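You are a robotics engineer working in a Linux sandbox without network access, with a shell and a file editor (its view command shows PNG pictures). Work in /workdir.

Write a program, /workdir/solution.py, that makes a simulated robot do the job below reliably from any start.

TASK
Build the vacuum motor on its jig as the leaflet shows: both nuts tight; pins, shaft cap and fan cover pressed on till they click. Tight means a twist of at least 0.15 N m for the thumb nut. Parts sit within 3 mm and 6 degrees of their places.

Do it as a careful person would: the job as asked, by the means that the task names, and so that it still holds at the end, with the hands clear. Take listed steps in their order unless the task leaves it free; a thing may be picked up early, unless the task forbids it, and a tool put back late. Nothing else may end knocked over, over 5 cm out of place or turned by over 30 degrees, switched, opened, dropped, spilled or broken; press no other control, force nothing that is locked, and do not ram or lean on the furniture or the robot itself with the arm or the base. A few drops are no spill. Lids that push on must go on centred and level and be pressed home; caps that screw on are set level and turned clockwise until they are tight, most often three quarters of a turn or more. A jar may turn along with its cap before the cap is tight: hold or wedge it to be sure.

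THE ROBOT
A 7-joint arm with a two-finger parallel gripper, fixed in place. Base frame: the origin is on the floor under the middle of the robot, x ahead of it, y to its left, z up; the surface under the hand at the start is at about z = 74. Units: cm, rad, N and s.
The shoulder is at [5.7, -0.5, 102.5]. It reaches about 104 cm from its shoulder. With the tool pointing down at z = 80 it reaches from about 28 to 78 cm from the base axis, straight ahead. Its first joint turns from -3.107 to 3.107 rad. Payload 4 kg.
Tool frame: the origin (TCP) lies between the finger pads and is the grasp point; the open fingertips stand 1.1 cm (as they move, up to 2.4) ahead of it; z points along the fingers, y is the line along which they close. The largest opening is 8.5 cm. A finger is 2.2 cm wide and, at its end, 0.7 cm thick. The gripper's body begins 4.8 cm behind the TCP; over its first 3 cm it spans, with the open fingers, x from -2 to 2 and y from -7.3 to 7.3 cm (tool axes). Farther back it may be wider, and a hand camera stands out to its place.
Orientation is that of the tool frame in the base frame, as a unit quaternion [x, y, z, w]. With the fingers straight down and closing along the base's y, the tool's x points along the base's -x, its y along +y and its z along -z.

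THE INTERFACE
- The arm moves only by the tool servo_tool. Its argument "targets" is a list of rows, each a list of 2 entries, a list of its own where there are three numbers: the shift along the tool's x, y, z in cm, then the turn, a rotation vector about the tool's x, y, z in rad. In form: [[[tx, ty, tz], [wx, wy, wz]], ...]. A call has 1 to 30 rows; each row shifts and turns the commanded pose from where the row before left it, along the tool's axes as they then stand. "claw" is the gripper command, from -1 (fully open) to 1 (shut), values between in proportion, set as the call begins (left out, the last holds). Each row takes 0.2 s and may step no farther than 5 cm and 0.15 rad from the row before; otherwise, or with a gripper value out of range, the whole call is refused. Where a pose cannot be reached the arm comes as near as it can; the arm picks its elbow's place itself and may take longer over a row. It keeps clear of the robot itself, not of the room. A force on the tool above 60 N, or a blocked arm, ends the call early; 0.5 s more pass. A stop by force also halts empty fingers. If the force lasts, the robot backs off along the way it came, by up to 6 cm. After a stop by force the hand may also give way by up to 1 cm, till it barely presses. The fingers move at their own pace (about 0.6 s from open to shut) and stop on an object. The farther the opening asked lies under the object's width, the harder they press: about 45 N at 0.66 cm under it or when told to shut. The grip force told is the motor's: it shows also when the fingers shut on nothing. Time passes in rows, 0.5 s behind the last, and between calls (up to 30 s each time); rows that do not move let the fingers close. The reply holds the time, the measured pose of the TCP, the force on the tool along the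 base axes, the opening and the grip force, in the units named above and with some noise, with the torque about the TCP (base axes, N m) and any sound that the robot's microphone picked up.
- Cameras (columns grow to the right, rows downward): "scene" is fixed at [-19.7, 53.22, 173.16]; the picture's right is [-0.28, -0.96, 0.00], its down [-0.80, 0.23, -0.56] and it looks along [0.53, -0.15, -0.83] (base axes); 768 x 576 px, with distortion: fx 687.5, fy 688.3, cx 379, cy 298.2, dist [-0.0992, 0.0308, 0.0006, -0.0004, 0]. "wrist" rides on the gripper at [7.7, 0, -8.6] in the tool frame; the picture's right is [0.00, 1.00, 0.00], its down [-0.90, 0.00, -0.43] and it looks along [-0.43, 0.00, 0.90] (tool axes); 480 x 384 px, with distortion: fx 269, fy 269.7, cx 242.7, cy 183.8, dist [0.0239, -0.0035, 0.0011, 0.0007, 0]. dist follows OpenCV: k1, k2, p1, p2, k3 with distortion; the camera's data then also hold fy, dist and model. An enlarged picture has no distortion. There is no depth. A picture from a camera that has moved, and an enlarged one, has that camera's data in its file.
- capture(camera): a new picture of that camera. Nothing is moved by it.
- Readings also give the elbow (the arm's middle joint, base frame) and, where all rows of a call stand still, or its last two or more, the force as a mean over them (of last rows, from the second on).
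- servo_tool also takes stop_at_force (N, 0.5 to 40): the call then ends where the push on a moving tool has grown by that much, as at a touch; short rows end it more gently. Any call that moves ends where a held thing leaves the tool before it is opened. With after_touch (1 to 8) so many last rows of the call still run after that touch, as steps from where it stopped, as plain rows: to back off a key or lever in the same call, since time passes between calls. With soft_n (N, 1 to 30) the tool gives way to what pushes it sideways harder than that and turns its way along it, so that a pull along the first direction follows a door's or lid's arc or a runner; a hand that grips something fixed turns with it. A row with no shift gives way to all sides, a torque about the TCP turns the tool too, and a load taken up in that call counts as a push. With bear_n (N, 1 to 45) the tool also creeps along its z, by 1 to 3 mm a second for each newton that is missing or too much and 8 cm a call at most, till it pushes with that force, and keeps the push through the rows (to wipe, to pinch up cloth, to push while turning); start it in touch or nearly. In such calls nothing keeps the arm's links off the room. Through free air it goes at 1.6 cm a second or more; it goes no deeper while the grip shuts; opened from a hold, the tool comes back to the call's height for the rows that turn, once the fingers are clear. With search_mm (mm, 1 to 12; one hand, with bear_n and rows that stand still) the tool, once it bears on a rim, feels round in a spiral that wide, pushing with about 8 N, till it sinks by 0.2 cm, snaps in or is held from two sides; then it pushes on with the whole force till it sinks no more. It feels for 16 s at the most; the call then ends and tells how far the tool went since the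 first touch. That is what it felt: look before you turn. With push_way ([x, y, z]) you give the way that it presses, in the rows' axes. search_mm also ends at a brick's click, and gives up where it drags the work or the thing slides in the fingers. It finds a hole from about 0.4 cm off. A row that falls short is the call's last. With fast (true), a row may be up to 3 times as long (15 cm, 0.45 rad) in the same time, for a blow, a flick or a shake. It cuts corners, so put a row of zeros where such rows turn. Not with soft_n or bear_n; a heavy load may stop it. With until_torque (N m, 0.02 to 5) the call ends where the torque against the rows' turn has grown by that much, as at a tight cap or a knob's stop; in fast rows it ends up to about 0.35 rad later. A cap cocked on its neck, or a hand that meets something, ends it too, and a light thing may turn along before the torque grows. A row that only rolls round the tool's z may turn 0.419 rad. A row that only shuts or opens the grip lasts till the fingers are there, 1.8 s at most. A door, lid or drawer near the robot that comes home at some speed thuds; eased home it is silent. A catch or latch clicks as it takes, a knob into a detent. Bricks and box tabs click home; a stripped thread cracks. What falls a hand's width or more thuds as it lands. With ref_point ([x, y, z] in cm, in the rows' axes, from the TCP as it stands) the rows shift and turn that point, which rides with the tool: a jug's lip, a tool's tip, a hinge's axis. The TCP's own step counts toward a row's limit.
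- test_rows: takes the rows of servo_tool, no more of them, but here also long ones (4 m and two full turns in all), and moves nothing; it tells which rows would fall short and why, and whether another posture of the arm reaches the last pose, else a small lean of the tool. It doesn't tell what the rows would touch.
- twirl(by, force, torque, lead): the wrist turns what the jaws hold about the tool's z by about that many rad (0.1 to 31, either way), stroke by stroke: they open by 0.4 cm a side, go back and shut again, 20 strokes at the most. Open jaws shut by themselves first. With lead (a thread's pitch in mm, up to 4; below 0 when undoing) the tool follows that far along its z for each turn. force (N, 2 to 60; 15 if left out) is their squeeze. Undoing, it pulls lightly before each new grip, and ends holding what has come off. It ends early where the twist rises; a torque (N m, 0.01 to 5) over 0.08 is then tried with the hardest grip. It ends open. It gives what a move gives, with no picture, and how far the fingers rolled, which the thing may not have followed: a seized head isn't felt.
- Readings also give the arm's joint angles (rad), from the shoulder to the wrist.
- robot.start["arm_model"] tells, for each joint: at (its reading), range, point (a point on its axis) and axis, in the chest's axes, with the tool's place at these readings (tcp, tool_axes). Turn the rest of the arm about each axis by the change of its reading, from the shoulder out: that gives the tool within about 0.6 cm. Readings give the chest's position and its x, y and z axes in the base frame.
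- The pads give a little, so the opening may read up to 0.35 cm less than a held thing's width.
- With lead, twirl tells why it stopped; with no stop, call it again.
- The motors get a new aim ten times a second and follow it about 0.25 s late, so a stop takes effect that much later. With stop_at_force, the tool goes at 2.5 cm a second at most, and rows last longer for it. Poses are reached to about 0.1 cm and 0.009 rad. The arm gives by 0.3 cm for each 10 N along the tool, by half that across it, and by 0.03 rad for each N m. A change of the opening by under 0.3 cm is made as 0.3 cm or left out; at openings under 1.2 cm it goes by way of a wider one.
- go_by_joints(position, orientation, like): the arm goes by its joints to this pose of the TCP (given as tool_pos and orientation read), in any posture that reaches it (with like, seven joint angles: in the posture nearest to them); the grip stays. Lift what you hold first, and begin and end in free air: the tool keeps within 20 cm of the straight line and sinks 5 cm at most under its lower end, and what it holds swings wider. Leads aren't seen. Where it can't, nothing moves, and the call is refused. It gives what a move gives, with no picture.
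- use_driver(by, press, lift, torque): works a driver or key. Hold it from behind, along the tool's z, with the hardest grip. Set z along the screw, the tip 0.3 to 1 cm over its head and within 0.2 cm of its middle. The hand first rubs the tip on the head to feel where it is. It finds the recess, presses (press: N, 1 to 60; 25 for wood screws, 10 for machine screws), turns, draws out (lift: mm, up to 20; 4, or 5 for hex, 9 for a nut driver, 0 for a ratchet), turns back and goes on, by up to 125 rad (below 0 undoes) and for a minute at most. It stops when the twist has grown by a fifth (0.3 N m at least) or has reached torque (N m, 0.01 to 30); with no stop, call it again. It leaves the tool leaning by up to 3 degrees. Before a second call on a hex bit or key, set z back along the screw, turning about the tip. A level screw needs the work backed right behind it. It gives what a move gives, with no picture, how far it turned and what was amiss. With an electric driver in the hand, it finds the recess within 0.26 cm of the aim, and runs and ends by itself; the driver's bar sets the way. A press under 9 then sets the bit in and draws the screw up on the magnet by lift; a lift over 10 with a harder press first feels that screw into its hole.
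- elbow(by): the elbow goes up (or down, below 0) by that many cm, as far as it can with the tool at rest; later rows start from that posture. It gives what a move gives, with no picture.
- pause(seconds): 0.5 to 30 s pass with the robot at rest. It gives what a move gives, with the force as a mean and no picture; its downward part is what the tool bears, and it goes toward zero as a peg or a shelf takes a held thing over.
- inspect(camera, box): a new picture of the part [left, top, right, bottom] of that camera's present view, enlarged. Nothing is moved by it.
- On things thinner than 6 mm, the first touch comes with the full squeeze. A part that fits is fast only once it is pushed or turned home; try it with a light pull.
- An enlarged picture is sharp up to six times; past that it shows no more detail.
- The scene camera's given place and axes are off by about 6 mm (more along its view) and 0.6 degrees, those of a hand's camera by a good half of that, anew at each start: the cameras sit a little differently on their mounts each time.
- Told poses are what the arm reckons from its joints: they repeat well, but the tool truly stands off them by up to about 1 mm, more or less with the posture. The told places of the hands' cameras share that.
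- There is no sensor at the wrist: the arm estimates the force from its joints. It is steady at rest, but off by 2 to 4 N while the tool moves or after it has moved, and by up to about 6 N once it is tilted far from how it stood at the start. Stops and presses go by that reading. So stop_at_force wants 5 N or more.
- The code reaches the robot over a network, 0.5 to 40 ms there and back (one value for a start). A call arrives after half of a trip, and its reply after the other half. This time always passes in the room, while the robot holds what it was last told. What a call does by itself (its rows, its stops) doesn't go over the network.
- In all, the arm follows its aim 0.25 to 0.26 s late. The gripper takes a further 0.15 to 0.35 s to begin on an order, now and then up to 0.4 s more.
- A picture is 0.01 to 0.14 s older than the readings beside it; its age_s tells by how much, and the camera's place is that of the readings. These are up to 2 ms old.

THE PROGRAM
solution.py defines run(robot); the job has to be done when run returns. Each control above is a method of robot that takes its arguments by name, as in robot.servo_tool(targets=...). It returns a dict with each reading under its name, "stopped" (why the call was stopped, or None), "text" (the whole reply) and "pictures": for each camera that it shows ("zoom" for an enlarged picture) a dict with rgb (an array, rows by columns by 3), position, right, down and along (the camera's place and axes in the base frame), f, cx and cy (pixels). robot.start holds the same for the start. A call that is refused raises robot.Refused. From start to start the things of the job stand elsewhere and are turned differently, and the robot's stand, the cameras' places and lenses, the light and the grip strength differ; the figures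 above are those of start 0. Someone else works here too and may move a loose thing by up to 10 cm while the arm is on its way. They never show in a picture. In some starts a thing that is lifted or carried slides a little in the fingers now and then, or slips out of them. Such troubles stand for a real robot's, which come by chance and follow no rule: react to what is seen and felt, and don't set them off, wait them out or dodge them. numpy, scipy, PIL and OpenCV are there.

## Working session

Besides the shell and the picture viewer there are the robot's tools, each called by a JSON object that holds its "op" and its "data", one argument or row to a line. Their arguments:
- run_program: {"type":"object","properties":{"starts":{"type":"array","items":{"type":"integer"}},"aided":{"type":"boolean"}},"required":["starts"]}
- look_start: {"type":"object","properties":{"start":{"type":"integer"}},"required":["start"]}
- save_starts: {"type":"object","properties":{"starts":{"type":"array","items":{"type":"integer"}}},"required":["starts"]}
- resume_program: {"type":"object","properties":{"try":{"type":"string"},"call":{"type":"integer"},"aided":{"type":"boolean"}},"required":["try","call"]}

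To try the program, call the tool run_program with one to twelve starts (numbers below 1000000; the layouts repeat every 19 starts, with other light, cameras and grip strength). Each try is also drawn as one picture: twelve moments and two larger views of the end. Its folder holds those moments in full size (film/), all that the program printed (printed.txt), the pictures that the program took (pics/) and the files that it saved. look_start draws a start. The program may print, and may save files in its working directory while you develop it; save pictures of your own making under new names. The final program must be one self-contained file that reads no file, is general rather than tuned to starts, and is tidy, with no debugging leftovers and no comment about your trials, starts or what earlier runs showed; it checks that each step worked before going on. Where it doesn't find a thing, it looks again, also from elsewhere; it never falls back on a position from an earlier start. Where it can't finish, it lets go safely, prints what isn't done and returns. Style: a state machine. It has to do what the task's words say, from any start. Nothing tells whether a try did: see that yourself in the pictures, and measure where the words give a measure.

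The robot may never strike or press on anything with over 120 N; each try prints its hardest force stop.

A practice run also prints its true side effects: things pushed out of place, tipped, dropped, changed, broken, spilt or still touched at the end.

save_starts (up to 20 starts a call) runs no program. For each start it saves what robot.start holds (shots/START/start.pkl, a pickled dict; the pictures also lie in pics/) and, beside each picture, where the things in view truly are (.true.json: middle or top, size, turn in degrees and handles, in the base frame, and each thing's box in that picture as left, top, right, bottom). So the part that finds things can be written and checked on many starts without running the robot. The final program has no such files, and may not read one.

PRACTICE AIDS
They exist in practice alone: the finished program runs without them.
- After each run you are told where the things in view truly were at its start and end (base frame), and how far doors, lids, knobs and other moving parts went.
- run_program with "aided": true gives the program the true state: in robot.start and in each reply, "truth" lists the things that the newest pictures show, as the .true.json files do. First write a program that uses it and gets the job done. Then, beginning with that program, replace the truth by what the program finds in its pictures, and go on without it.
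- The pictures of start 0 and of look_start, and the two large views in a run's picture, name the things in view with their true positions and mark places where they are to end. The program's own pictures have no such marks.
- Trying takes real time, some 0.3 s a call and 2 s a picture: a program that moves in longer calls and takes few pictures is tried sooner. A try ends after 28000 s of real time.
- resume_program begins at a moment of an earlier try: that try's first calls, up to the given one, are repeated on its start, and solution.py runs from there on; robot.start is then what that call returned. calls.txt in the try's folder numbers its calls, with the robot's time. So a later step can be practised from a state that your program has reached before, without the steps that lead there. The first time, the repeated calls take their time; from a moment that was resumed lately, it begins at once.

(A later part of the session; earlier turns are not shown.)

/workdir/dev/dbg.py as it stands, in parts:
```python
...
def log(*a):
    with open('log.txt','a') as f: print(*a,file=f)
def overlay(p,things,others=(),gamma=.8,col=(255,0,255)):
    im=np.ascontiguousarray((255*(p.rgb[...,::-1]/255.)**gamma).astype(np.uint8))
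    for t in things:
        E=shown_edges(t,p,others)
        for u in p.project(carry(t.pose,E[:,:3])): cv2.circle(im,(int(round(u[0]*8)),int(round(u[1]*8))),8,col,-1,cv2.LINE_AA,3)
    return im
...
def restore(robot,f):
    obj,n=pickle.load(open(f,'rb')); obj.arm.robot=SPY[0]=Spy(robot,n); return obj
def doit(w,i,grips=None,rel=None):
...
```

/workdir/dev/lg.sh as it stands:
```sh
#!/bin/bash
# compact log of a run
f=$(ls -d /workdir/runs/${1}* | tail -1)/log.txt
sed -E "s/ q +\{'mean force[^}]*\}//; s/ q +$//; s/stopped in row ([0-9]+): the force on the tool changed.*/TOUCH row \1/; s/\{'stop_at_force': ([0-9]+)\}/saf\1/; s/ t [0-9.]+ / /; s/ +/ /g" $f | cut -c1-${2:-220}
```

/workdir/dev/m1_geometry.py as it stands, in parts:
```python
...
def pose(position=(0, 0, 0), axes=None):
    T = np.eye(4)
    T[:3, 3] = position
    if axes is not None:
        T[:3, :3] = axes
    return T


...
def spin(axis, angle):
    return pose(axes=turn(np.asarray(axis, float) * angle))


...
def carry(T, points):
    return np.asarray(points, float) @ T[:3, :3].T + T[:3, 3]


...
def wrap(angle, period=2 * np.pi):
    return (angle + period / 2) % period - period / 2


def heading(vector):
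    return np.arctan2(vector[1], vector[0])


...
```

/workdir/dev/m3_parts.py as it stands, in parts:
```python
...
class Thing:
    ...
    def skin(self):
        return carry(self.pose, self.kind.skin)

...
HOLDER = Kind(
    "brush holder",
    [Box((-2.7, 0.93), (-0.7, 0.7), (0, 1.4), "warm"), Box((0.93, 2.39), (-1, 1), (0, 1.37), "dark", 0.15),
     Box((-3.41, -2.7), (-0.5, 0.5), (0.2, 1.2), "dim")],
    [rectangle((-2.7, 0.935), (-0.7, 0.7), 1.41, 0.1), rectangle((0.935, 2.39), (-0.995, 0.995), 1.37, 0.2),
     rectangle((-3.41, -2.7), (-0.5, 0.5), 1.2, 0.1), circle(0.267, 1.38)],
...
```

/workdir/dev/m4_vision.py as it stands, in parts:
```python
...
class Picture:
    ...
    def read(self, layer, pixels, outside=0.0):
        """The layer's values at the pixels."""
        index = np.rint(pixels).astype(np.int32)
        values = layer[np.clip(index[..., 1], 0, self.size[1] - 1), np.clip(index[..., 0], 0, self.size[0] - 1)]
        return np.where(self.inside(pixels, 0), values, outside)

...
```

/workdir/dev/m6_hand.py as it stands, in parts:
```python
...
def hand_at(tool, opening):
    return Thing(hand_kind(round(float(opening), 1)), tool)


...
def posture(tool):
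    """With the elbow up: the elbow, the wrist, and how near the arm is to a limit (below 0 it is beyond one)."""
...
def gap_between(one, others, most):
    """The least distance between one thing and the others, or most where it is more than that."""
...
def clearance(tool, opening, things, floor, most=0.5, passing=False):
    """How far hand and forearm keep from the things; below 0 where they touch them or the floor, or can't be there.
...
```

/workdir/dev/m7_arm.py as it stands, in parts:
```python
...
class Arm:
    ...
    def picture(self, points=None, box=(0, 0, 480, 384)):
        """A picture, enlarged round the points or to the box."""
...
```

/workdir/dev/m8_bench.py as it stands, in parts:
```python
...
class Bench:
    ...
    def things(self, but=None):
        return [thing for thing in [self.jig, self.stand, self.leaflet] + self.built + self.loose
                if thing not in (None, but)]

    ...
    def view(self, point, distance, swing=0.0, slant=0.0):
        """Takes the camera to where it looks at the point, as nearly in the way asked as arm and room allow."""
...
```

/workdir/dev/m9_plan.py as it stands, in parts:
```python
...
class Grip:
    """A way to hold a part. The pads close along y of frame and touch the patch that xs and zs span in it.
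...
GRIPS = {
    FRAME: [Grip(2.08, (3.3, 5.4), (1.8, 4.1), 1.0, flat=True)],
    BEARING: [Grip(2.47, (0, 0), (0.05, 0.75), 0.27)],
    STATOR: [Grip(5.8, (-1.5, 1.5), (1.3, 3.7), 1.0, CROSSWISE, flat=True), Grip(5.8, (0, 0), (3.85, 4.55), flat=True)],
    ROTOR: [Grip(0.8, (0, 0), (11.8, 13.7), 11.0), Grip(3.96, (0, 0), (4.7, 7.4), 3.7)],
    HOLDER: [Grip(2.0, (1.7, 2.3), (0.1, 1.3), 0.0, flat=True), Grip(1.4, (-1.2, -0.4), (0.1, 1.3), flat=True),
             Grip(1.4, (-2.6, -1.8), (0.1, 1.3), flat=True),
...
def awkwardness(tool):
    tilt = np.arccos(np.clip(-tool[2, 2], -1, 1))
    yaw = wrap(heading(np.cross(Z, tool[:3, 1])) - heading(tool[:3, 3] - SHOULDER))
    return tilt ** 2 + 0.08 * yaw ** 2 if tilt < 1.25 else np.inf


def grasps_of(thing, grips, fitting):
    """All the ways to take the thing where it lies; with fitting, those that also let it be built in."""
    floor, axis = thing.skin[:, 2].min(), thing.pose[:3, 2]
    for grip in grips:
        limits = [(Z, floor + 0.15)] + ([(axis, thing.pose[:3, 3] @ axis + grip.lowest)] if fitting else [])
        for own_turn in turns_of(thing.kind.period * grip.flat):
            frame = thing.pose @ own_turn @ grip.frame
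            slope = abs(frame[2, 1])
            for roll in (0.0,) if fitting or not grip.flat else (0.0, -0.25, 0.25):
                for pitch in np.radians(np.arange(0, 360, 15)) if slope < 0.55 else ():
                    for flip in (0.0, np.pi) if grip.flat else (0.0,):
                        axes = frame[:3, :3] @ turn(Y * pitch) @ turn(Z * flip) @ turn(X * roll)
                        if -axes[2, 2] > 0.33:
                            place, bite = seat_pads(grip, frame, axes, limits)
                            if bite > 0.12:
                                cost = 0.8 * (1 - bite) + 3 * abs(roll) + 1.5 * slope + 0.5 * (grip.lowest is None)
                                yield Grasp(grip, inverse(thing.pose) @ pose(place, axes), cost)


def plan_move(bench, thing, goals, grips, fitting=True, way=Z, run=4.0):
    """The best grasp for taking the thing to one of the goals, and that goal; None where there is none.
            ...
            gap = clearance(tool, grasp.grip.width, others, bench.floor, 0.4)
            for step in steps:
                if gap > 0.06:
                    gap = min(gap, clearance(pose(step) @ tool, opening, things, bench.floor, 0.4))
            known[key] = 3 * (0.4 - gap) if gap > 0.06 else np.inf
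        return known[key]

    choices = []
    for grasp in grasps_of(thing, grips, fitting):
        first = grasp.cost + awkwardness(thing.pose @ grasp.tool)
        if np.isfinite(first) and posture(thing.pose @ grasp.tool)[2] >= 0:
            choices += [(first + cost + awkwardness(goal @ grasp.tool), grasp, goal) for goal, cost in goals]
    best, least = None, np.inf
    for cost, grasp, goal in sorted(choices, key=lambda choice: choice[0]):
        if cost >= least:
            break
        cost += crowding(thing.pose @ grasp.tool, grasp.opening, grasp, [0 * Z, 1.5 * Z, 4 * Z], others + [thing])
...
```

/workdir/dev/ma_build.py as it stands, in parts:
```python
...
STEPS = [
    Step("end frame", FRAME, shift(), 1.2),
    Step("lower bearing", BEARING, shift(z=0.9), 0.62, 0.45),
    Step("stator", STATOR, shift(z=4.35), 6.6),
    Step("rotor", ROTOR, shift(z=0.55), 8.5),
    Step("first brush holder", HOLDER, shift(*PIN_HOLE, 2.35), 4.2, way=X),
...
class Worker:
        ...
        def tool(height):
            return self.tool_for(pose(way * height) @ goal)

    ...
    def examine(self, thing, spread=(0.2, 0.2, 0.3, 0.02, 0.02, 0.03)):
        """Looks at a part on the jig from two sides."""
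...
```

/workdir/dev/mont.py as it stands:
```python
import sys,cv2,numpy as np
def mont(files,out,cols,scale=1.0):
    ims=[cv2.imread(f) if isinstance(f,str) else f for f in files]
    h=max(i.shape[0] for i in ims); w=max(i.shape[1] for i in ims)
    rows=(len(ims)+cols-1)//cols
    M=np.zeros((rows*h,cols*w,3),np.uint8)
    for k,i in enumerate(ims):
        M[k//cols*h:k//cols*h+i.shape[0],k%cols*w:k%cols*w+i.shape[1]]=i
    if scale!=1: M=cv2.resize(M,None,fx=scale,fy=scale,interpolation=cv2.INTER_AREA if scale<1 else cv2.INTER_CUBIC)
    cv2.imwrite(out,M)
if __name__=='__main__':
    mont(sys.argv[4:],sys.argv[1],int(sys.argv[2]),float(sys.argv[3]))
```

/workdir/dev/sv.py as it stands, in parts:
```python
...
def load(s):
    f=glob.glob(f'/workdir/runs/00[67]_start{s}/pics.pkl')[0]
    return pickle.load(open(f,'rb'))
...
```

```bash
cd /workdir; dev/lg.sh 014 260 | grep -v -E "^#[0-9]+ servo [0-9]+ \["; ls runs/014_start0/fits
```

```text
=== STEP stator
#145 servo 1 {'claw': -1.0} [46.82, 25.73, 83.53] F [-1.0, 1.6, -1.3] o 8.52
FIT f0147_01 stator step [ 0.006 -0.052 -0.005 0. 0. 0. ] borne 0.71 [13.898 55.977 73.951] yaw 41.2 tilt 0.0
#149 servo 1 {'claw': -0.6} [13.89, 55.94, 80.81] F [-0.1, -0.1, -0.3] o 6.8
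FIT f0150_02 stator step [-0.003 0.014 0.003 -0. -0. 0.001] borne 0.68 [13.894 55.991 73.953] yaw 41.3 tilt 0.0
#151 servo 2 saf15 [13.82, 55.99, 78.36] F [1.7, 0.4, 0.2] o 6.8
#152 servo 5 saf12 [13.81, 55.97, 76.86] F [0.3, -0.2, 0.1] o 6.8
#153 servo 1 {'claw': 1.0} [13.82, 55.94, 76.9] F [-0.9, -1.4, -0.2] o 5.92
FIT f0155_03 stator step [ 0.111 0.004 -0.105 0. -0.002 -0. ] borne 0.85 [13.793 56.111 76.972] yaw 41.2 tilt 0.1
SAVED held2 155
FIT f0157_04 stator step [ 0.031 0.001 -0.011 0. 0.006 -0.001] borne 0.87 [46.448 34.994 88.336] yaw -44.8 tilt 0.5
#160 servo 26 saf10 [46.22, 34.92, 82.72] F [0.4, -0.3, -5.2] o 5.92 q [0.3, 0.9, -0.8, 1.5, 0.7, 1.1, -0.4] TOUCH row 26
HEIGHT 0.04989002625402335
#161 servo 1 {'claw': -0.48} [46.25, 34.96, 82.74] F [0.1, 0.2, -1.3] o 6.28
FIT f0166_05 stator step [-0.074 -0.004 -0.014 -0.001 -0.008 -0.009] borne 0.65 [46.338 35.032 79.8 ] yaw -45.4 tilt 0.5
REL [-0.035 -0.045 -0.014] yaw -0.5 tilt 0.5
SAVED s2 166
FIT f0170_06 stand step [-0.006 -0.028 0.005 -0. -0. -0. ] borne 0.82 [60.519 18.752 74.004] yaw -45.0 tilt 0.0
#171 servo 1 {'claw': -1.0} [56.4, 7.18, 88.58] F [-1.6, 1.1, -2.0] o 8.48
FIT f0173_07 rotor step [ 0.053 -0.032 0.002 0. -0. 0.003] borne 0.48 [56.891 7.213 75.944] yaw 82.3 tilt 90.0
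=== FETCH rotor
#175 servo 1 {'claw': -0.16} [55.96, 0.49, 80.62] F [-0.9, 1.3, -1.1] o 4.97
FIT f0176_08 rotor step [-0.028 0.025 0.002 0. -0. -0.001] borne 0.74 [56.868 7.238 75.946] yaw 82.5 tilt 90.0
#177 servo 2 saf15 [55.97, 0.43, 78.16] F [-1.7, 2.0, -1.2] o 4.97
#178 servo 4 saf12 [55.91, 0.46, 76.74] F [-0.2, 2.7, -2.0] o 4.97
#179 servo 1 {'claw': 1.0} [55.92, 0.45, 76.75] F [-0.1, 2.5, -1.4] o 3.93
FIT f0181_09 rotor step [-0.049 0.012 -0.038 -0.001 -0.011 -0.003] borne 0.54 [56.874 7.243 79.003] yaw 75.2 tilt 90.6
FIT f0183_10 rotor step [-0.029 -0.002 0.125 0. 0.015 0.003] borne 0.54 [64.011 15.437 79.087] yaw 14.6 tilt 0.9
#186 servo 13 saf10 [63.03, 15.24, 81.25] F [-1.5, -0.3, 1.1] o 3.93
HEIGHT -0.10931071494690059
#187 servo 1 {'claw': -0.05} [63.01, 15.24, 81.27] F [-0.6, 0.8, -1.4] o 4.49
FIT f0192_11 rotor step [-0.015 0.032 0.065 -0.001 0.001 0. ] borne 0.59 [63.831 15.45 74.469] yaw 15.0 tilt 0.0
REL [4.677 0.006 0.465] yaw 60.0 tilt 0.0
SAVED rotorup 192
=== STEP rotor
#193 servo 1 {'claw': -1.0} [59.14, 4.7, 93.09] F [-1.0, 0.8, -0.8] o 8.48
#195 servo 1 {'claw': 0.58} [63.76, 15.41, 92.05] F [-0.2, 1.0, 0.5] o 1.85
FIT f0196_12 rotor step [ 0.005 -0.017 -0. -0. -0. 0. ] borne 0.60 [63.836 15.433 74.469] yaw 15.0 tilt 0.0
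#197 servo 2 saf15 [63.79, 15.4, 89.61] F [0.6, 0.8, -0.8] o 1.85
#198 servo 5 saf12 [63.83, 15.48, 88.1] F [0.0, 1.2, -1.1] o 1.85
#199 servo 1 {'claw': 1.0} [63.83, 15.48, 88.09] F [0.1, 1.2, -1.1] o 0.75
FIT f0201_13 rotor step [-0.018 0.01 0.041 -0.009 0.008 0. ] borne 0.57 [63.911 15.355 77.407] yaw 15.0 tilt 0.6
SAVED held3 201
FIT f0203_14 rotor step [-0.002 -0.01 0. -0.002 0.001 0. ] borne 0.55 [46.32 35.086 86.577] yaw 45.3 tilt 0.1
#206 servo 30 saf10 [46.27, 34.95, 89.68] F [1.1, 0.8, -2.8] o 0.75
#207 servo 2 saf10 [46.38, 35.03, 89.7] F [-1.2, -0.8, 5.4] o 0.75
HEIGHT -0.006966473552630724
#208 servo 1 {'claw': 0.69} [46.37, 35.03, 89.71] F [-1.2, 0.1, 0.9] o 1.33
FIT f0213_15 rotor step [-0.048 -0.014 -0.03 0.001 -0.001 0. ] borne 0.72 [46.356 35.029 75.985] yaw 45.1 tilt 0.1
REL [-0.034 0.022 -0.03 ] yaw 0.0 tilt 0.1
SAVED s3 213
f0147_01.pkl
f0147_01.png
f0150_02.pkl
f0150_02.png
f0155_03.pkl
f0155_03.png
f0157_04.pkl
f0157_04.png
f0166_05.pkl
f0166_05.png
f0170_06.pkl
f0170_06.png
f0173_07.pkl
f0173_07.png
f0176_08.pkl
f0176_08.png
f0181_09.pkl
f0181_09.png
f0183_10.pkl
f0183_10.png
f0192_11.pkl
f0192_11.png
f0196_12.pkl
f0196_12.png
f0201_13.pkl
f0201_13.png
f0203_14.pkl
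f0203_14.png
f0213_15.pkl
f0213_15.png
```

```bash
cd /workdir; python - <<'EOF'
import json,glob
seen={}
for f in glob.glob('shots/*/pics/*.true.json'):
    j=json.load(open(f)); j=j if isinstance(j,list) else j.get('things',j)
    for t in j:
        seen.setdefault(t['name'],[]).append(t)
for n,l in seen.items():
    print(n,len(l),{tuple(t.get('size',())) for t in l},sorted({t['middle'][2] for t in l if 'middle' in t}))
print(l[0])
EOF
cd runs/014_start0/fits; python ../../../dev/mont.py /tmp/v/a.png 3 1 f0150_02.png f0155_03.png f0157_04.png f0201_13.png f0203_14.png f0183_10.png
```

```text
end frame 38 {(11.4, 9.2, 11.7)} []
wound stator 38 {(5.9, 8.4, 4.6)} []
wound rotor 38 {(3.9, 3.9, 13.9)} []
fan bracket 38 {(12.6, 12.6, 3.0)} []
shaft spacer 38 {(1.6, 1.6, 1.0)} []
fan impeller 38 {(10.8, 10.8, 2.1)} []
flanged collar 38 {(2.3, 2.3, 0.9)} []
inlet seal 38 {(5.7, 5.7, 1.0)} []
motor bearing 76 {(2.5, 2.5, 0.8)} []
brush holder 76 {(5.8, 2.0, 1.4)} []
shaft cap 38 {(1.4, 1.4, 2.0)} []
fan cover 38 {(12.6, 12.6, 5.5)} []
lock pin 76 {(1.2, 1.2, 2.6)} []
{'name': 'lock pin', 'centre': [59.2, 38.0, 76.0], 'size': [1.2, 1.2, 2.6], 'yaw': -162.0, 'tilt': 90, 'foot_top_z': [75.4, 76.6], 'box': [328, 220, 335, 234]}
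```

View /tmp/v/a.png

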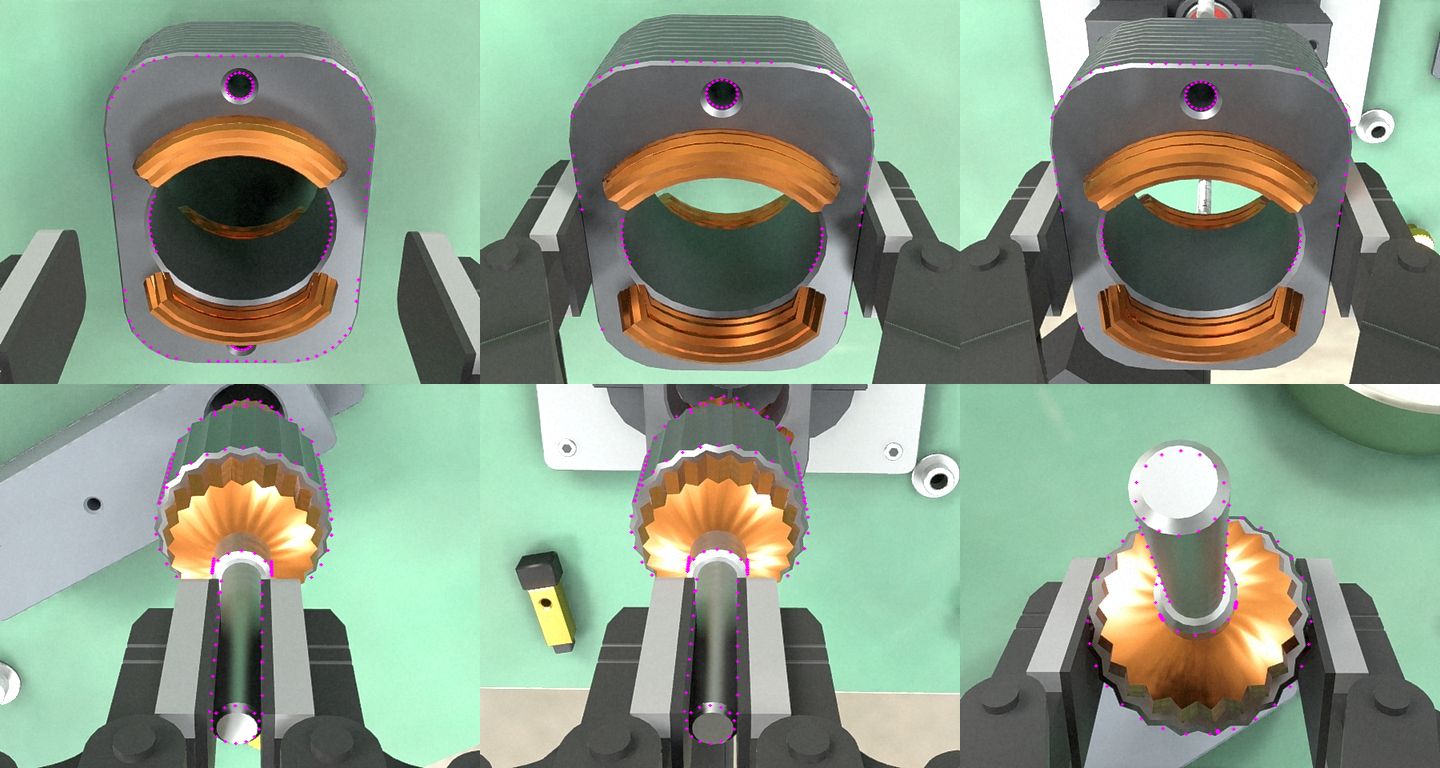

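```bash
cd /workdir
sed -i 's/Step("rotor", ROTOR, shift(z=0.55), 8.5)/Step("rotor", ROTOR, shift(z=0.5), 8.5)/' dev/ma_build.py
cat > solution.py <<'EOF'
import sys; sys.path.insert(0,'/workdir/dev')
from dbg import *
def run(robot):
    w=restore(robot,'/workdir/runs/014_start0/state_s3_213.pkl'); arm,b=w.arm,w.bench
    fr=b.built[0]; w.examine(fr,(.1,.1,.05,0,0,.02))
    for k,s in enumerate((1,-1)):
        p=carry(fr.pose,[5.5*s,0,3]); 
        try:
            b.view(p,16,wrap(heading(-s*fr.pose[:3,0])-heading(p-SHOULDER)),0.9); q=arm.picture(p+np.array([[1.5,1.5,1.5],[-1.5,-1.5,-1.5],[1.5,-1.5,1.5],[-1.5,1.5,-1.5]])); cv2.imwrite('look%d.png'%k,overlay(q,[fr],b.things())); pickle.dump((q,fr),open('look%d.pkl'%k,'wb'))
        except Trouble as e: log(e)
    doit(w,4)
EOF
```

```text
(no output)
```

{"op": "resume_program", "data": {
  "try": "014_start0",
  "call": 213
}}

```text
start 0: the program crashed; ended at 436 s after 30 calls; force stops 0; side effects: none; picture: runs/015_start0/film.png
truly, at the start (base frame, cm): end frame middle [25.2, 42.9, 79.8], turned -14.0 degrees; wound stator middle [13.8, 56.0, 76.3], turned -139.0 degrees; wound rotor middle [55.9, 0.4, 76.0], turned -8.0 degrees; fan bracket middle [23.2, 70.0, 75.5], turned -80.0 degrees; shaft spacer middle [35.6, 48.5, 74.5], turned -54.0 degrees; fan impeller middle [40.8, 56.9, 75.0], turned -44.0 degrees; flanged collar middle [48.6, 22.7, 74.5], turned -15.0 degrees; inlet seal middle [54.6, 43.1, 74.5], turned 122.0 degrees; motor bearing middle [35.4, 21.6, 74.4], turned 52.0 degrees; brush holder middle [29.1, 31.4, 74.7], turned 56.0 degrees; motor bearing middle [67.5, -3.2, 74.4], turned 170.0 degrees; brush holder middle [48.9, 46.7, 74.7], turned -140.0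 degrees; shaft cap middle [62.3, 38.0, 74.7], turned 169.0 degrees; fan cover middle [80.7, 10.7, 76.7], turned -14.0 degrees; lock pin middle [67.4, 5.3, 74.6], turned -108.0 degrees; lock pin middle [54.7, 48.3, 74.6], turned 79.0 degrees
truly, at the end (base frame, cm): end frame middle [46.3, 35.0, 81.2], turned -45.0 degrees; wound stator middle [46.2, 35.0, 82.1], turned 135.0 degrees; wound rotor middle [46.3, 35.0, 82.9], turned 135.0 degrees; fan bracket middle [23.2, 70.0, 75.5], turned -80.0 degrees; shaft spacer middle [35.6, 48.5, 74.5], turned -54.0 degrees; fan impeller middle [40.8, 56.9, 75.0], turned -44.0 degrees; inlet seal middle [54.6, 43.1, 74.5], turned 122.0 degrees; brush holder middle [29.1, 31.4, 74.7], turned 56.0 degrees; motor bearing middle [67.5, -3.2, 74.4], turned 170.0 degrees; brush holder middle [14.9, 54.0, 74.7], turned -90.0 degrees; shaft cap middle [62.3, 38.0, 74.7], turned 169.0 degrees; fan cover middle [80.7, 10.7, 76.7], turned -14.0 degrees; lock pin middle [67.4, 5.3, 74.6], turned -108.0 degrees; lock pin middle [54.7, 48.3, 74.6], turned 79.0 degrees
Traceback (most recent call last):
  File "solution.py", line 11, in run
    doit(w,4)
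    ~~~~^^^^^
  File "/workdir/dev/dbg.py", line 73, in doit
    g,goal=r; goal=goal@pose(-st.way*st.release); way=goal[:3,:3]@st.way
    ^^^^^^
TypeError: cannot unpack non-iterable NoneType object
```

```bash
cd /workdir; dev/lg.sh 015 260 | grep -v -E "^#[0-9]+ servo [0-9]+ \["; cd runs/015_start0; python ../../dev/mont.py /tmp/v/a.png 3 1 look?.png $(ls fits/*.png | tail -3)
```

```text
FIT f0217_01 end frame step [-0.048 -0.062 -0.024 0. 0. 0.001] borne 0.62 [46.348 34.976 75.44 ] yaw 135.2 tilt 0.0
=== STEP first brush holder
#224 servo 1 {'claw': -1.0} [58.51, 22.72, 83.94] F [-1.7, 1.7, -1.6] o 8.52
FIT f0226_02 brush holder step [ 0.007 0.006 -0.003 0. -0. -0.002] borne 0.85 [48.594 46.439 73.966] yaw -139.7 tilt 0.0
=== FETCH brush holder
#228 servo 1 {'claw': 0.44} [50.14, 47.75, 80.51] F [-0.4, 0.6, -0.3] o 2.44
FIT f0229_03 brush holder step [ 0.02 -0.029 0.001 -0. 0. -0. ] borne 0.87 [48.613 46.41 73.966] yaw -139.7 tilt 0.0
#230 servo 2 saf15 [50.23, 47.69, 78.03] F [-0.3, 0.2, 1.0] o 2.44
#231 servo 5 saf12 [50.28, 47.84, 76.49] F [0.5, -0.1, -0.5] o 2.44
#232 servo 1 {'claw': 1.0} [50.25, 47.82, 76.51] F [0.1, 1.0, -0.6] o 1.4
FIT f0234_04 brush holder step [-0.064 0.024 -0.045 0.001 -0.005 0.009] borne 0.81 [48.536 46.43 77.063] yaw -140.2 tilt 0.3
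FIT f0236_05 brush holder step [ 0.004 0.006 -0.004 0. -0.002 0.001] borne 0.81 [14.973 53.636 75.908] yaw -90.4 tilt 0.0
#239 servo 4 saf10 [14.9, 55.8, 76.49] F [-1.2, 0.5, 0.2] o 1.4 q [1.3, 0.9, -0.2, 1.4, 0.2, 0.8, 0.1] TOUCH row 4
HEIGHT 0.01948893009431174
#240 servo 1 {'claw': 0.55} [14.9, 55.81, 76.48] F [-1.3, 0.8, 0.0] o 1.92
FIT f0243_06 brush holder step [-0.022 0.011 0.002 0. -0. 0.003] borne 0.93 [14.98 53.501 73.971] yaw -89.9 tilt 0.0
```

View /tmp/v/a.png

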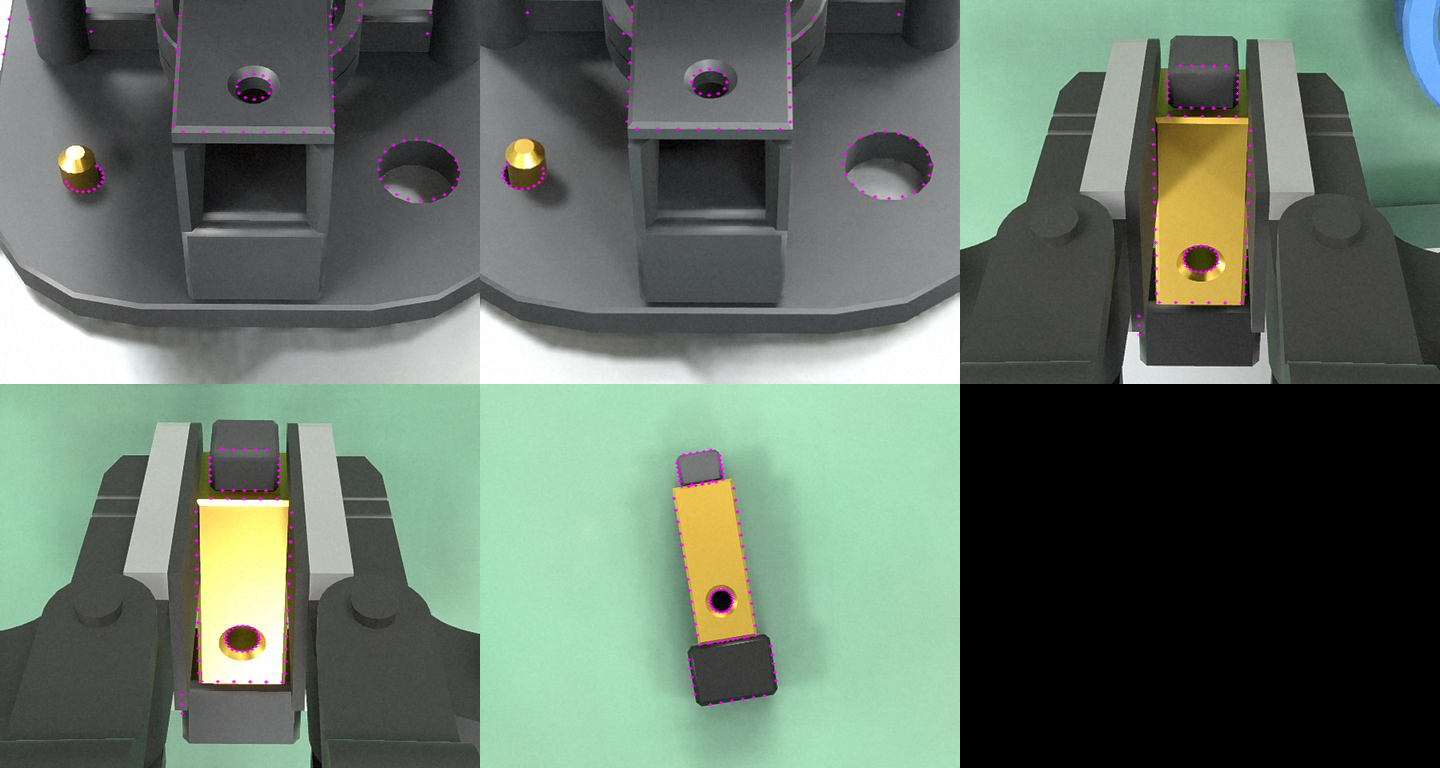

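```bash
cd /workdir; cat > dev/tp2.py <<'EOF'
from dbg import *
w,n=pickle.load(open('/workdir/runs/014_start0/state_s3_213.pkl','rb')); b=w.bench
st=STEPS[4]; base=b.built[0].pose
th=sorted([t for t in b.loose if t.kind is st.kind],key=lambda t:np.linalg.norm(t.middle-base[:3,3]))[0]
th.pose=pose([14.98,53.5,73.97])@spin(Z,-np.pi/2)
others=b.things(but=th)
for g in grasps_of(th,GRIPS[HOLDER][:1],True):
    T=th.pose@g.tool
    print(g.tool[:3,3].round(2),g.tool[:3,2].round(2),g.tool[:3,0].round(2),'%.2f'%g.cost,'pick %.2f %.2f'%(posture(T)[2],clearance(T,3,others+[th],b.floor,.5)),end=' | ')
    for s in STEPS[4:6]:
        T=base@s.place@g.tool
        print('%.2f %.2f'%(posture(T)[2],clearance(T,2.5,others,b.floor,.5)),[o.kind.name for o in others if gap_between(hand_at(T,2.5),[o],.1)<.1],end=' | ')
    print()
EOF
cd dev; python tp2.py
```

```text
[0.61 0.   2.31] [ 0.87  0.   -0.5 ] [-0.5   0.   -0.87] 0.35 pick -0.83 -1.00 | 0.47 -0.49 ['jig', 'end frame', 'stator', 'rotor'] | 0.58 -0.49 ['jig', 'end frame', 'stator', 'rotor'] | 
[0.61 0.   2.31] [ 0.87  0.   -0.5 ] [0.5  0.   0.87] 0.35 pick -0.83 -1.00 | 0.20 -0.66 ['end frame', 'stator', 'rotor'] | 0.17 -0.66 ['end frame', 'stator', 'rotor'] | 
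[1.04 0.   2.65] [ 0.71  0.   -0.71] [-0.71  0.   -0.71] 0.37 pick -0.40 -1.00 | 0.68 -0.15 ['end frame', 'stator', 'rotor'] | 0.79 -0.15 ['end frame', 'stator', 'rotor'] | 
[1.04 0.   2.65] [ 0.71  0.   -0.71] [0.71 0.   0.71] 0.37 pick -0.40 -1.00 | 0.31 -0.15 ['end frame', 'stator', 'rotor'] | 0.33 -0.15 ['end frame', 'stator', 'rotor'] | 
[1.42 0.   2.8 ] [ 0.5   0.   -0.87] [-0.87  0.   -0.5 ] 0.35 pick 0.24 0.50 | 0.87 -0.13 ['end frame', 'stator', 'rotor'] | 0.96 -0.13 ['end frame', 'stator', 'rotor'] | 
[1.42 0.   2.8 ] [ 0.5   0.   -0.87] [0.87 0.   0.5 ] 0.35 pick -0.32 -1.00 | 0.51 -0.13 ['end frame', 'stator', 'rotor'] | 0.58 -0.13 ['end frame', 'stator', 'rotor'] | 
[1.96 0.   2.77] [ 0.26  0.   -0.97] [-0.97  0.   -0.26] 0.30 pick 0.72 0.50 | 1.01 -0.30 ['rotor'] | 1.05 -0.25 ['rotor'] | 
[1.96 0.   2.77] [ 0.26  0.   -0.97] [0.97 0.   0.26] 0.30 pick -0.31 -1.00 | 0.81 -0.30 ['rotor'] | 0.94 -0.25 ['rotor'] | 
[2.   0.   2.61] [ 0.  0. -1.] [-1.  0. -0.] 0.23 pick 1.16 0.50 | 1.05 -0.04 ['rotor'] | 0.93 -0.05 ['rotor'] | 
[2.   0.   2.61] [ 0.  0. -1.] [1. 0. 0.] 0.23 pick -0.27 -1.00 | 1.05 0.23 [] | 1.03 0.23 [] | 
[2.04 0.   2.77] [-0.26  0.   -0.97] [-0.97  0.    0.26] 0.30 pick 1.56 0.50 | 0.72 0.21 [] | 0.62 0.21 [] | 
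[2.04 0.   2.77] [-0.26  0.   -0.97] [ 0.97  0.   -0.26] 0.30 pick -0.06 -1.00 | 0.97 0.21 [] | 0.89 0.21 [] | 
[2.58 0.   2.8 ] [-0.5   0.   -0.87] [-0.87  0.    0.5 ] 0.35 pick 0.76 0.50 | 0.47 0.21 [] | 0.42 0.21 [] | 
[2.58 0.   2.8 ] [-0.5   0.   -0.87] [ 0.87  0.   -0.5 ] 0.35 pick -0.69 -1.00 | 0.80 0.21 [] | 0.68 0.21 [] | 
[2.96 0.   2.65] [-0.71  0.   -0.71] [-0.71  0.    0.71] 0.37 pick 0.13 0.50 | 0.31 0.21 [] | 0.31 0.21 [] | 
[2.96 0.   2.65] [-0.71  0.   -0.71] [ 0.71  0.   -0.71] 0.37 pick -0.42 -1.00 | 0.59 0.21 [] | 0.45 0.21 [] | 
[3.39 0.   2.31] [-0.87  0.   -0.5 ] [-0.5   0.    0.87] 0.35 pick -0.18 -1.00 | 0.22 0.24 [] | 0.21 0.24 [] | 
[3.39 0.   2.31] [-0.87  0.   -0.5 ] [ 0.5   0.   -0.87] 0.35 pick -0.29 -1.00 | 0.37 0.24 [] | 0.21 -1.54 ['stand'] | 
```

```bash
cd /workdir/dev; cat > tp2.py <<'EOF'
from dbg import *
w,n=pickle.load(open('/workdir/runs/014_start0/state_s3_213.pkl','rb')); b=w.bench
st=STEPS[4]; base=b.built[0].pose
th=sorted([t for t in b.loose if t.kind is st.kind],key=lambda t:np.linalg.norm(t.middle-base[:3,3]))[0]
th.pose=pose([14.98,53.5,73.97])@spin(Z,-np.pi/2)
others=b.things(but=th)
for g in list(grasps_of(th,GRIPS[HOLDER][:1],True))[10:13]:
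    T=th.pose@g.tool
    print([round(clearance(pose(s*Z)@T,3,others+[th],b.floor,.5),2) for s in (0,1.5,4)],end=' ')
    T=base@st.place@g.tool
    for s in (0*Z,base[:3,0]*2.6,base[:3,0]*5.2,4*Z): print('%.2f'%clearance(pose(s)@T,2.5,others,b.floor,.5),[o.kind.name for o in others if gap_between(hand_at(pose(s)@T,2.5),[o],.1)<.1],end=' ')
    print()
print(plan_move(b,th,[(base@st.place,0)],GRIPS[HOLDER][:1],True,X,5.2))
print([(t.kind.name,t.pose[:3,3].round(1).tolist()) for t in others])
EOF
python tp2.py
```

```text
[np.float64(0.5), 0.5, 0.5] 0.21 [] 0.50 [] 0.50 [] 0.50 [] 
[-1.0, -1.0, -1.0] 0.21 [] 0.50 [] 0.50 [] 0.50 [] 
[np.float64(0.5), 0.5, 0.5] 0.21 [] 0.50 [] 0.50 [] 0.50 [] 
None
[('jig', [46.4, 35.0, 74.0]), ('stand', [60.5, 18.8, 74.0]), ('leaflet', [64.8, 47.5, 74.0]), ('end frame', [46.4, 35.0, 75.5]), ('bearing', [46.4, 35.1, 76.5]), ('stator', [46.3, 35.0, 79.8]), ('rotor', [46.4, 35.0, 76.0]), ('fan bracket', [23.3, 70.0, 74.0]), ('impeller', [40.9, 56.9, 74.0]), ('fan cover', [80.8, 10.8, 74.0]), ('inlet seal', [54.7, 43.1, 73.9]), ('bearing', [67.6, -3.2, 74.0]), ('thumb nut', [45.4, 14.1, 74.0]), ('thumb nut', [50.5, 11.1, 74.0]), ('spacer', [35.7, 48.5, 74.0]), ('brush holder', [29.5, 31.9, 74.0]), ('lock pin', [67.1, 4.1, 74.6]), ('collar', [48.7, 22.7, 74.0]), ('lock pin', [55.0, 49.6, 74.6]), ('shaft cap', [61.4, 38.3, 74.7])]
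```

```bash
cd /workdir; cat > solution.py <<'EOF'
import sys; sys.path.insert(0,'/workdir/dev')
from dbg import *
def run(robot):
    w=restore(robot,'/workdir/runs/014_start0/state_s3_213.pkl'); arm,b=w.arm,w.bench; b.floor=73.97
    fr=b.built[0]; w.examine(fr,(.1,.1,.05,0,0,.02))
    doit(w,4); doit(w,5)
EOF
```

```text
(no output)
```

{"op": "resume_program", "data": {
  "try": "014_start0",
  "call": 213
}}

```text
start 0: the program crashed; ended at 415 s after 24 calls; force stops 0; side effects: none; picture: runs/016_start0/film.png
truly, at the start (base frame, cm): end frame middle [25.2, 42.9, 79.8], turned -14.0 degrees; wound stator middle [13.8, 56.0, 76.3], turned -139.0 degrees; wound rotor middle [55.9, 0.4, 76.0], turned -8.0 degrees; fan bracket middle [23.2, 70.0, 75.5], turned -80.0 degrees; shaft spacer middle [35.6, 48.5, 74.5], turned -54.0 degrees; fan impeller middle [40.8, 56.9, 75.0], turned -44.0 degrees; flanged collar middle [48.6, 22.7, 74.5], turned -15.0 degrees; inlet seal middle [54.6, 43.1, 74.5], turned 122.0 degrees; motor bearing middle [35.4, 21.6, 74.4], turned 52.0 degrees; brush holder middle [29.1, 31.4, 74.7], turned 56.0 degrees; motor bearing middle [67.5, -3.2, 74.4], turned 170.0 degrees; brush holder middle [48.9, 46.7, 74.7], turned -140.0 degrees; shaft cap middle [62.3, 38.0, 74.7], turned 169.0 degrees; fan cover middle [80.7, 10.7, 76.7], turned -14.0 degrees; lock pin middle [67.4, 5.3, 74.6], turned -108.0 degrees; lock pin middle [54.7, 48.3, 74.6], turned 79.0 degrees
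truly, at the end (base frame, cm): end frame middle [46.3, 35.0, 81.2], turned -45.0 degrees; wound stator middle [46.2, 35.0, 82.1], turned 135.0 degrees; wound rotor middle [46.3, 35.0, 82.9], turned 135.0 degrees; fan bracket middle [23.2, 70.0, 75.5], turned -80.0 degrees; shaft spacer middle [35.6, 48.5, 74.5], turned -54.0 degrees; fan impeller middle [40.8, 56.9, 75.0], turned -44.0 degrees; inlet seal middle [54.6, 43.1, 74.5], turned 122.0 degrees; brush holder middle [29.1, 31.4, 74.7], turned 56.0 degrees; motor bearing middle [67.5, -3.2, 74.4], turned 170.0 degrees; brush holder middle [14.9, 54.0, 74.7], turned -90.0 degrees; shaft cap middle [62.3, 38.0, 74.7], turned 169.0 degrees; fan cover middle [80.7, 10.7, 76.7], turned -14.0 degrees; lock pin middle [67.4, 5.3, 74.6], turned -108.0 degrees; lock pin middle [54.7, 48.3, 74.6], turned 79.0 degrees
Traceback (most recent call last):
  File "solution.py", line 6, in run
    doit(w,4); doit(w,5)
    ~~~~^^^^^
  File "/workdir/dev/dbg.py", line 73, in doit
    g,goal=r; goal=goal@pose(-st.way*st.release); way=goal[:3,:3]@st.way
    ^^^^^^
TypeError: cannot unpack non-iterable NoneType object
```

```bash
cd /workdir; dev/lg.sh 016 260 | grep -v -E "^#[0-9]+ servo [0-9]+ \["
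```

```text
FIT f0217_01 end frame step [-0.05 -0.047 -0.022 0. 0. -0.002] borne 0.62 [46.346 34.992 75.443] yaw 135.0 tilt 0.0
=== STEP first brush holder
#218 servo 1 {'claw': -1.0} [46.84, 22.64, 94.46] F [-1.8, 1.1, -1.6] o 8.52
FIT f0220_02 brush holder step [ 0.014 -0.004 -0. 0. -0. -0.002] borne 0.85 [48.601 46.429 73.968] yaw -139.7 tilt 0.0
=== FETCH brush holder
#222 servo 1 {'claw': 0.44} [50.19, 47.85, 80.45] F [-1.6, 0.6, -0.3] o 2.44
FIT f0223_03 brush holder step [-0.013 0.004 0.001 -0. 0. 0.001] borne 0.87 [48.589 46.432 73.968] yaw -139.6 tilt 0.0
#224 servo 2 saf15 [50.2, 47.85, 77.96] F [0.1, 0.0, 0.6] o 2.44
#225 servo 4 saf12 [50.18, 47.84, 76.49] F [-0.5, 1.1, 0.5] o 2.44
#226 servo 1 {'claw': 1.0} [50.19, 47.85, 76.51] F [-0.5, 1.3, 0.7] o 1.4
FIT f0228_04 brush holder step [-0.01 0.012 -0.007 0. -0.006 -0.002] borne 0.77 [48.586 46.453 76.993] yaw -139.5 tilt 0.3
FIT f0230_05 brush holder step [-0.001 0.002 0.004 0. -0.002 0. ] borne 0.82 [14.977 53.612 75.964] yaw -90.3 tilt 0.2
#233 servo 4 saf10 [14.94, 55.69, 76.51] F [-0.7, -0.7, 4.4] o 1.4
HEIGHT 0.004398386601764059
#234 servo 1 {'claw': 0.55} [14.94, 55.67, 76.5] F [0.1, 0.8, -1.5] o 1.92
FIT f0237_06 brush holder step [-0.001 -0.013 0.002 0. -0. 0.001] borne 0.94 [15. 53.477 73.972] yaw -89.9 tilt 0.0
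```

```bash
cd /workdir/dev; cat >> tp2.py <<'EOF'
for g in list(grasps_of(th,GRIPS[HOLDER][:1],True))[10:11]:
    T=th.pose@g.tool; G=base@st.place@g.tool
    print(awkwardness(T),awkwardness(G),clearance(T,2.0,others,b.floor,.4),clearance(G,2.0,others,b.floor,.4),g.opening,g.let_go)
    print([clearance(pose(s*Z)@T,g.opening,others+[th],b.floor,.4) for s in (0,1.5,4)])
    print([clearance(pose(s)@G,g.let_go,others,b.floor,.4) for s in (0*Z,base[:3,0]*2.6,base[:3,0]*5.2,4*Z)])
    print([o.kind.name for o in others if gap_between(hand_at(G,2.0),[o],.1)<.1])
EOF
python tp2.py | tail -4
```

```text
0.07092653693258266 0.27974410319677545 0.4 -0.040000000000000036 3.0 2.5
[0.4, 0.4, 0.4]
[np.float64(0.20999999999997965), 0.4, 0.4, 0.4]
['end frame']
```

```bash
cd /workdir/dev; python - <<'EOF'
import re
s=open('m9_plan.py').read()
s=s.replace('''def grasps_of(thing, grips, fitting):
    """All the ways to take the thing where it lies; with fitting, those that also let it be built in."""
    floor, axis = thing.skin[:, 2].min(), thing.pose[:3, 2]''','''def grasps_of(thing, grips, fitting, way=Z):
    """All the ways to take the thing where it lies; with fitting, those that also let it be built in."""
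    floor, axis = thing.skin[:, 2].min(), thing.pose[:3, :3] @ way''')
s=s.replace("for grasp in grasps_of(thing, grips, fitting):","for grasp in grasps_of(thing, grips, fitting, way):")
s=s.replace("Grip(2.0, (1.7, 2.3), (0.1, 1.3), 0.0, flat=True)","Grip(2.0, (1.3, 2.3), (0.1, 1.3), 1.05, flat=True)")
open('m9_plan.py','w').write(s)
EOF
python - <<'EOF'
import sys; sys.path.insert(0,'/workdir/dev')
from dbg import *
w,n=pickle.load(open('/workdir/runs/014_start0/state_s3_213.pkl','rb')); b=w.bench; b.floor=73.97
base=b.built[0].pose
for th in [t for t in b.loose if t.kind is HOLDER]:
  for st in STEPS[4:6]:
    r=plan_move(b,th,[(base@st.place,0)],GRIPS[HOLDER][:1],True,X,5.2); print(r and r[0].tool[:3].round(2).tolist())
EOF
```

```text
None
None
[[1.0, 0.0, 0.0, 2.15], [0.0, -1.0, 0.0, -0.0], [0.0, 0.0, -1.0, 2.61]]
[[1.0, 0.0, 0.0, 2.15], [0.0, -1.0, 0.0, -0.0], [0.0, 0.0, -1.0, 2.61]]
```

{"op": "resume_program", "data": {
  "try": "014_start0",
  "call": 213
}}

```text
start 0: the program ran to its end; ended at 484 s after 65 calls; force stops 0; side effects: none; picture: runs/017_start0/film.png
truly, at the start (base frame, cm): end frame middle [25.2, 42.9, 79.8], turned -14.0 degrees; wound stator middle [13.8, 56.0, 76.3], turned -139.0 degrees; wound rotor middle [55.9, 0.4, 76.0], turned -8.0 degrees; fan bracket middle [23.2, 70.0, 75.5], turned -80.0 degrees; shaft spacer middle [35.6, 48.5, 74.5], turned -54.0 degrees; fan impeller middle [40.8, 56.9, 75.0], turned -44.0 degrees; flanged collar middle [48.6, 22.7, 74.5], turned -15.0 degrees; inlet seal middle [54.6, 43.1, 74.5], turned 122.0 degrees; motor bearing middle [35.4, 21.6, 74.4], turned 52.0 degrees; brush holder middle [29.1, 31.4, 74.7], turned 56.0 degrees; motor bearing middle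 [67.5, -3.2, 74.4], turned 170.0 degrees; brush holder middle [48.9, 46.7, 74.7], turned -140.0 degrees; shaft cap middle [62.3, 38.0, 74.7], turned 169.0 degrees; fan cover middle [80.7, 10.7, 76.7], turned -14.0 degrees; lock pin middle [67.4, 5.3, 74.6], turned -108.0 degrees; lock pin middle [54.7, 48.3, 74.6], turned 79.0 degrees
truly, at the end (base frame, cm): end frame middle [46.3, 35.0, 81.2], turned -45.0 degrees; wound stator middle [46.2, 35.0, 82.1], turned 135.0 degrees; wound rotor middle [46.3, 35.1, 82.9], turned 135.0 degrees; fan bracket middle [23.2, 70.0, 75.5], turned -80.0 degrees; shaft spacer middle [35.6, 48.5, 74.5], turned -54.0 degrees; fan impeller middle [40.8, 56.9, 75.0], turned -44.0 degrees; flanged collar middle [48.6, 22.7, 74.5], turned -15.0 degrees; inlet seal middle [54.6, 43.1, 74.5], turned 122.0 degrees; motor bearing middle [46.3, 35.0, 76.8], turned 21.0 degrees; brush holder middle [49.2, 32.0, 78.5], turned -45.0 degrees; brush holder middle [38.9, 42.5, 75.6], turned 145.0 degrees; shaft cap middle [62.3, 38.0, 74.7], turned 169.0 degrees; fan cover middle [80.7, 10.7, 76.7], turned -14.0 degrees; lock pin middle [54.7, 48.3, 74.6], turned 79.0 degrees; thumb nut middle [50.4, 11.0, 74.9], turned -92.0 degrees; thumb nut middle [45.4, 14.1, 74.9], turned 79.0 degrees
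```

```bash
cd /workdir; dev/lg.sh 017 260 | grep -v -E "^#[0-9]+ servo [0-9]+ \[" | grep -v claw
```

```text
FIT f0217_01 end frame step [-0.049 -0.046 -0.022 0. 0. -0.002] borne 0.62 [46.347 34.992 75.442] yaw 135.0 tilt 0.0
=== STEP first brush holder
FIT f0220_02 brush holder step [ 0.007 -0.004 -0.002 0. -0. -0.002] borne 0.86 [48.594 46.429 73.966] yaw -139.7 tilt 0.0
=== FETCH brush holder
FIT f0223_03 brush holder step [-0.01 0.019 0. -0. -0. 0.001] borne 0.88 [48.585 46.448 73.967] yaw -139.6 tilt 0.0
#224 servo 2 saf15 [50.24, 47.84, 77.99] F [-0.1, 0.4, 0.5] o 2.44
#225 servo 4 saf12 [50.24, 47.89, 76.55] F [-0.2, 0.8, -0.1] o 2.44
FIT f0228_04 brush holder step [-0.006 0.014 0.019 0. -0.002 -0.003] borne 0.79 [48.614 46.43 77.017] yaw -139.5 tilt 0.1
FIT f0230_05 brush holder step [-0.001 0.002 0.005 0. -0.002 -0. ] borne 0.82 [15.019 53.477 75.974] yaw -90.0 tilt 0.1
#233 servo 4 saf10 [14.95, 55.75, 76.56] F [-0.7, -0.9, 5.4] o 1.4
HEIGHT 0.01994811872874891
FIT f0237_06 brush holder step [ 0.06 -0.017 0.002 0. -0. -0.003] borne 0.93 [15.059 53.473 73.972] yaw -90.1 tilt 0.0
FIT f0240_07 brush holder step [-0.02 -0.005 0.001 -0. -0. 0. ] borne 0.93 [15.039 53.468 73.973] yaw -90.1 tilt 0.0
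#241 servo 2 saf15 [14.99, 50.69, 78.18] F [-1.1, 0.8, -1.0] o 3.0
#242 servo 4 saf12 [15.02, 50.69, 76.72] F [-1.6, 0.6, 0.0] o 3.0
FIT f0245_08 brush holder step [ 0.04 -0.001 -0.015 0. -0.003 -0.003] borne 0.91 [15.05 53.483 77.023] yaw -89.9 tilt 0.4
SAVED held4 245
FIT f0247_09 brush holder step [-0.007 0. 0.001 -0. -0.001 0. ] borne 0.88 [38.578 42.641 77.688] yaw 135.1 tilt 0.0
#250 servo 18 saf10 [38.63, 42.59, 80.53] F [-0.2, 0.5, -0.9] o 2.0 q [1.4, 0.9, 0.6, 1.5, -0.2, 1.0, -1.6] TOUCH row 9
HEIGHT 3.3611610681481436
FIT f0256_10 brush holder step [ 0.099 -0.101 0.329 0.002 0.002 -0.001] borne 0.27 [43.12 38.216 78.12 ] yaw 135.0 tilt 0.1
REL [-0.14 0.001 0.33 ] yaw -0.1 tilt 0.2
SAVED s4 256
=== STEP second brush holder
FIT f0259_11 brush holder step [-0.019 -0.047 0.006 -0. 0. 0. ] borne 0.93 [29.457 31.867 73.969] yaw 55.7 tilt 0.0
FIT f0262_12 brush holder step [ 0.004 0.03 -0. 0. -0. 0. ] borne 0.87 [29.461 31.897 73.968] yaw 55.7 tilt 0.0
#263 servo 2 saf15 [30.72, 33.65, 78.03] F [-0.5, -0.7, -0.7] o 2.96
#264 servo 4 saf12 [30.71, 33.66, 76.58] F [-1.3, 0.3, -0.4] o 2.96
FIT f0267_13 brush holder step [-0.02 -0.003 0.003 -0. -0.004 0.003] borne 0.83 [29.502 31.837 76.977] yaw 55.5 tilt 0.2
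SAVED held5 267
FIT f0269_14 brush holder step [-0.004 -0. -0.001 -0. -0.001 -0. ] borne 0.80 [54.064 27.192 77.816] yaw -45.1 tilt 0.2
#272 servo 18 saf10 [51.15, 30.1, 80.41] F [1.5, -3.3, 0.6] o 2.0
HEIGHT -0.02281587510140286
FIT f0278_15 brush holder step [-0.069 -0.008 -0.028 0.001 0.001 -0. ] borne 0.85 [49.601 31.663 77.766] yaw -45.0 tilt 0.1
REL [-0.045 -0.055 -0.029] yaw -0.0 tilt 0.1
SAVED s5 278
```

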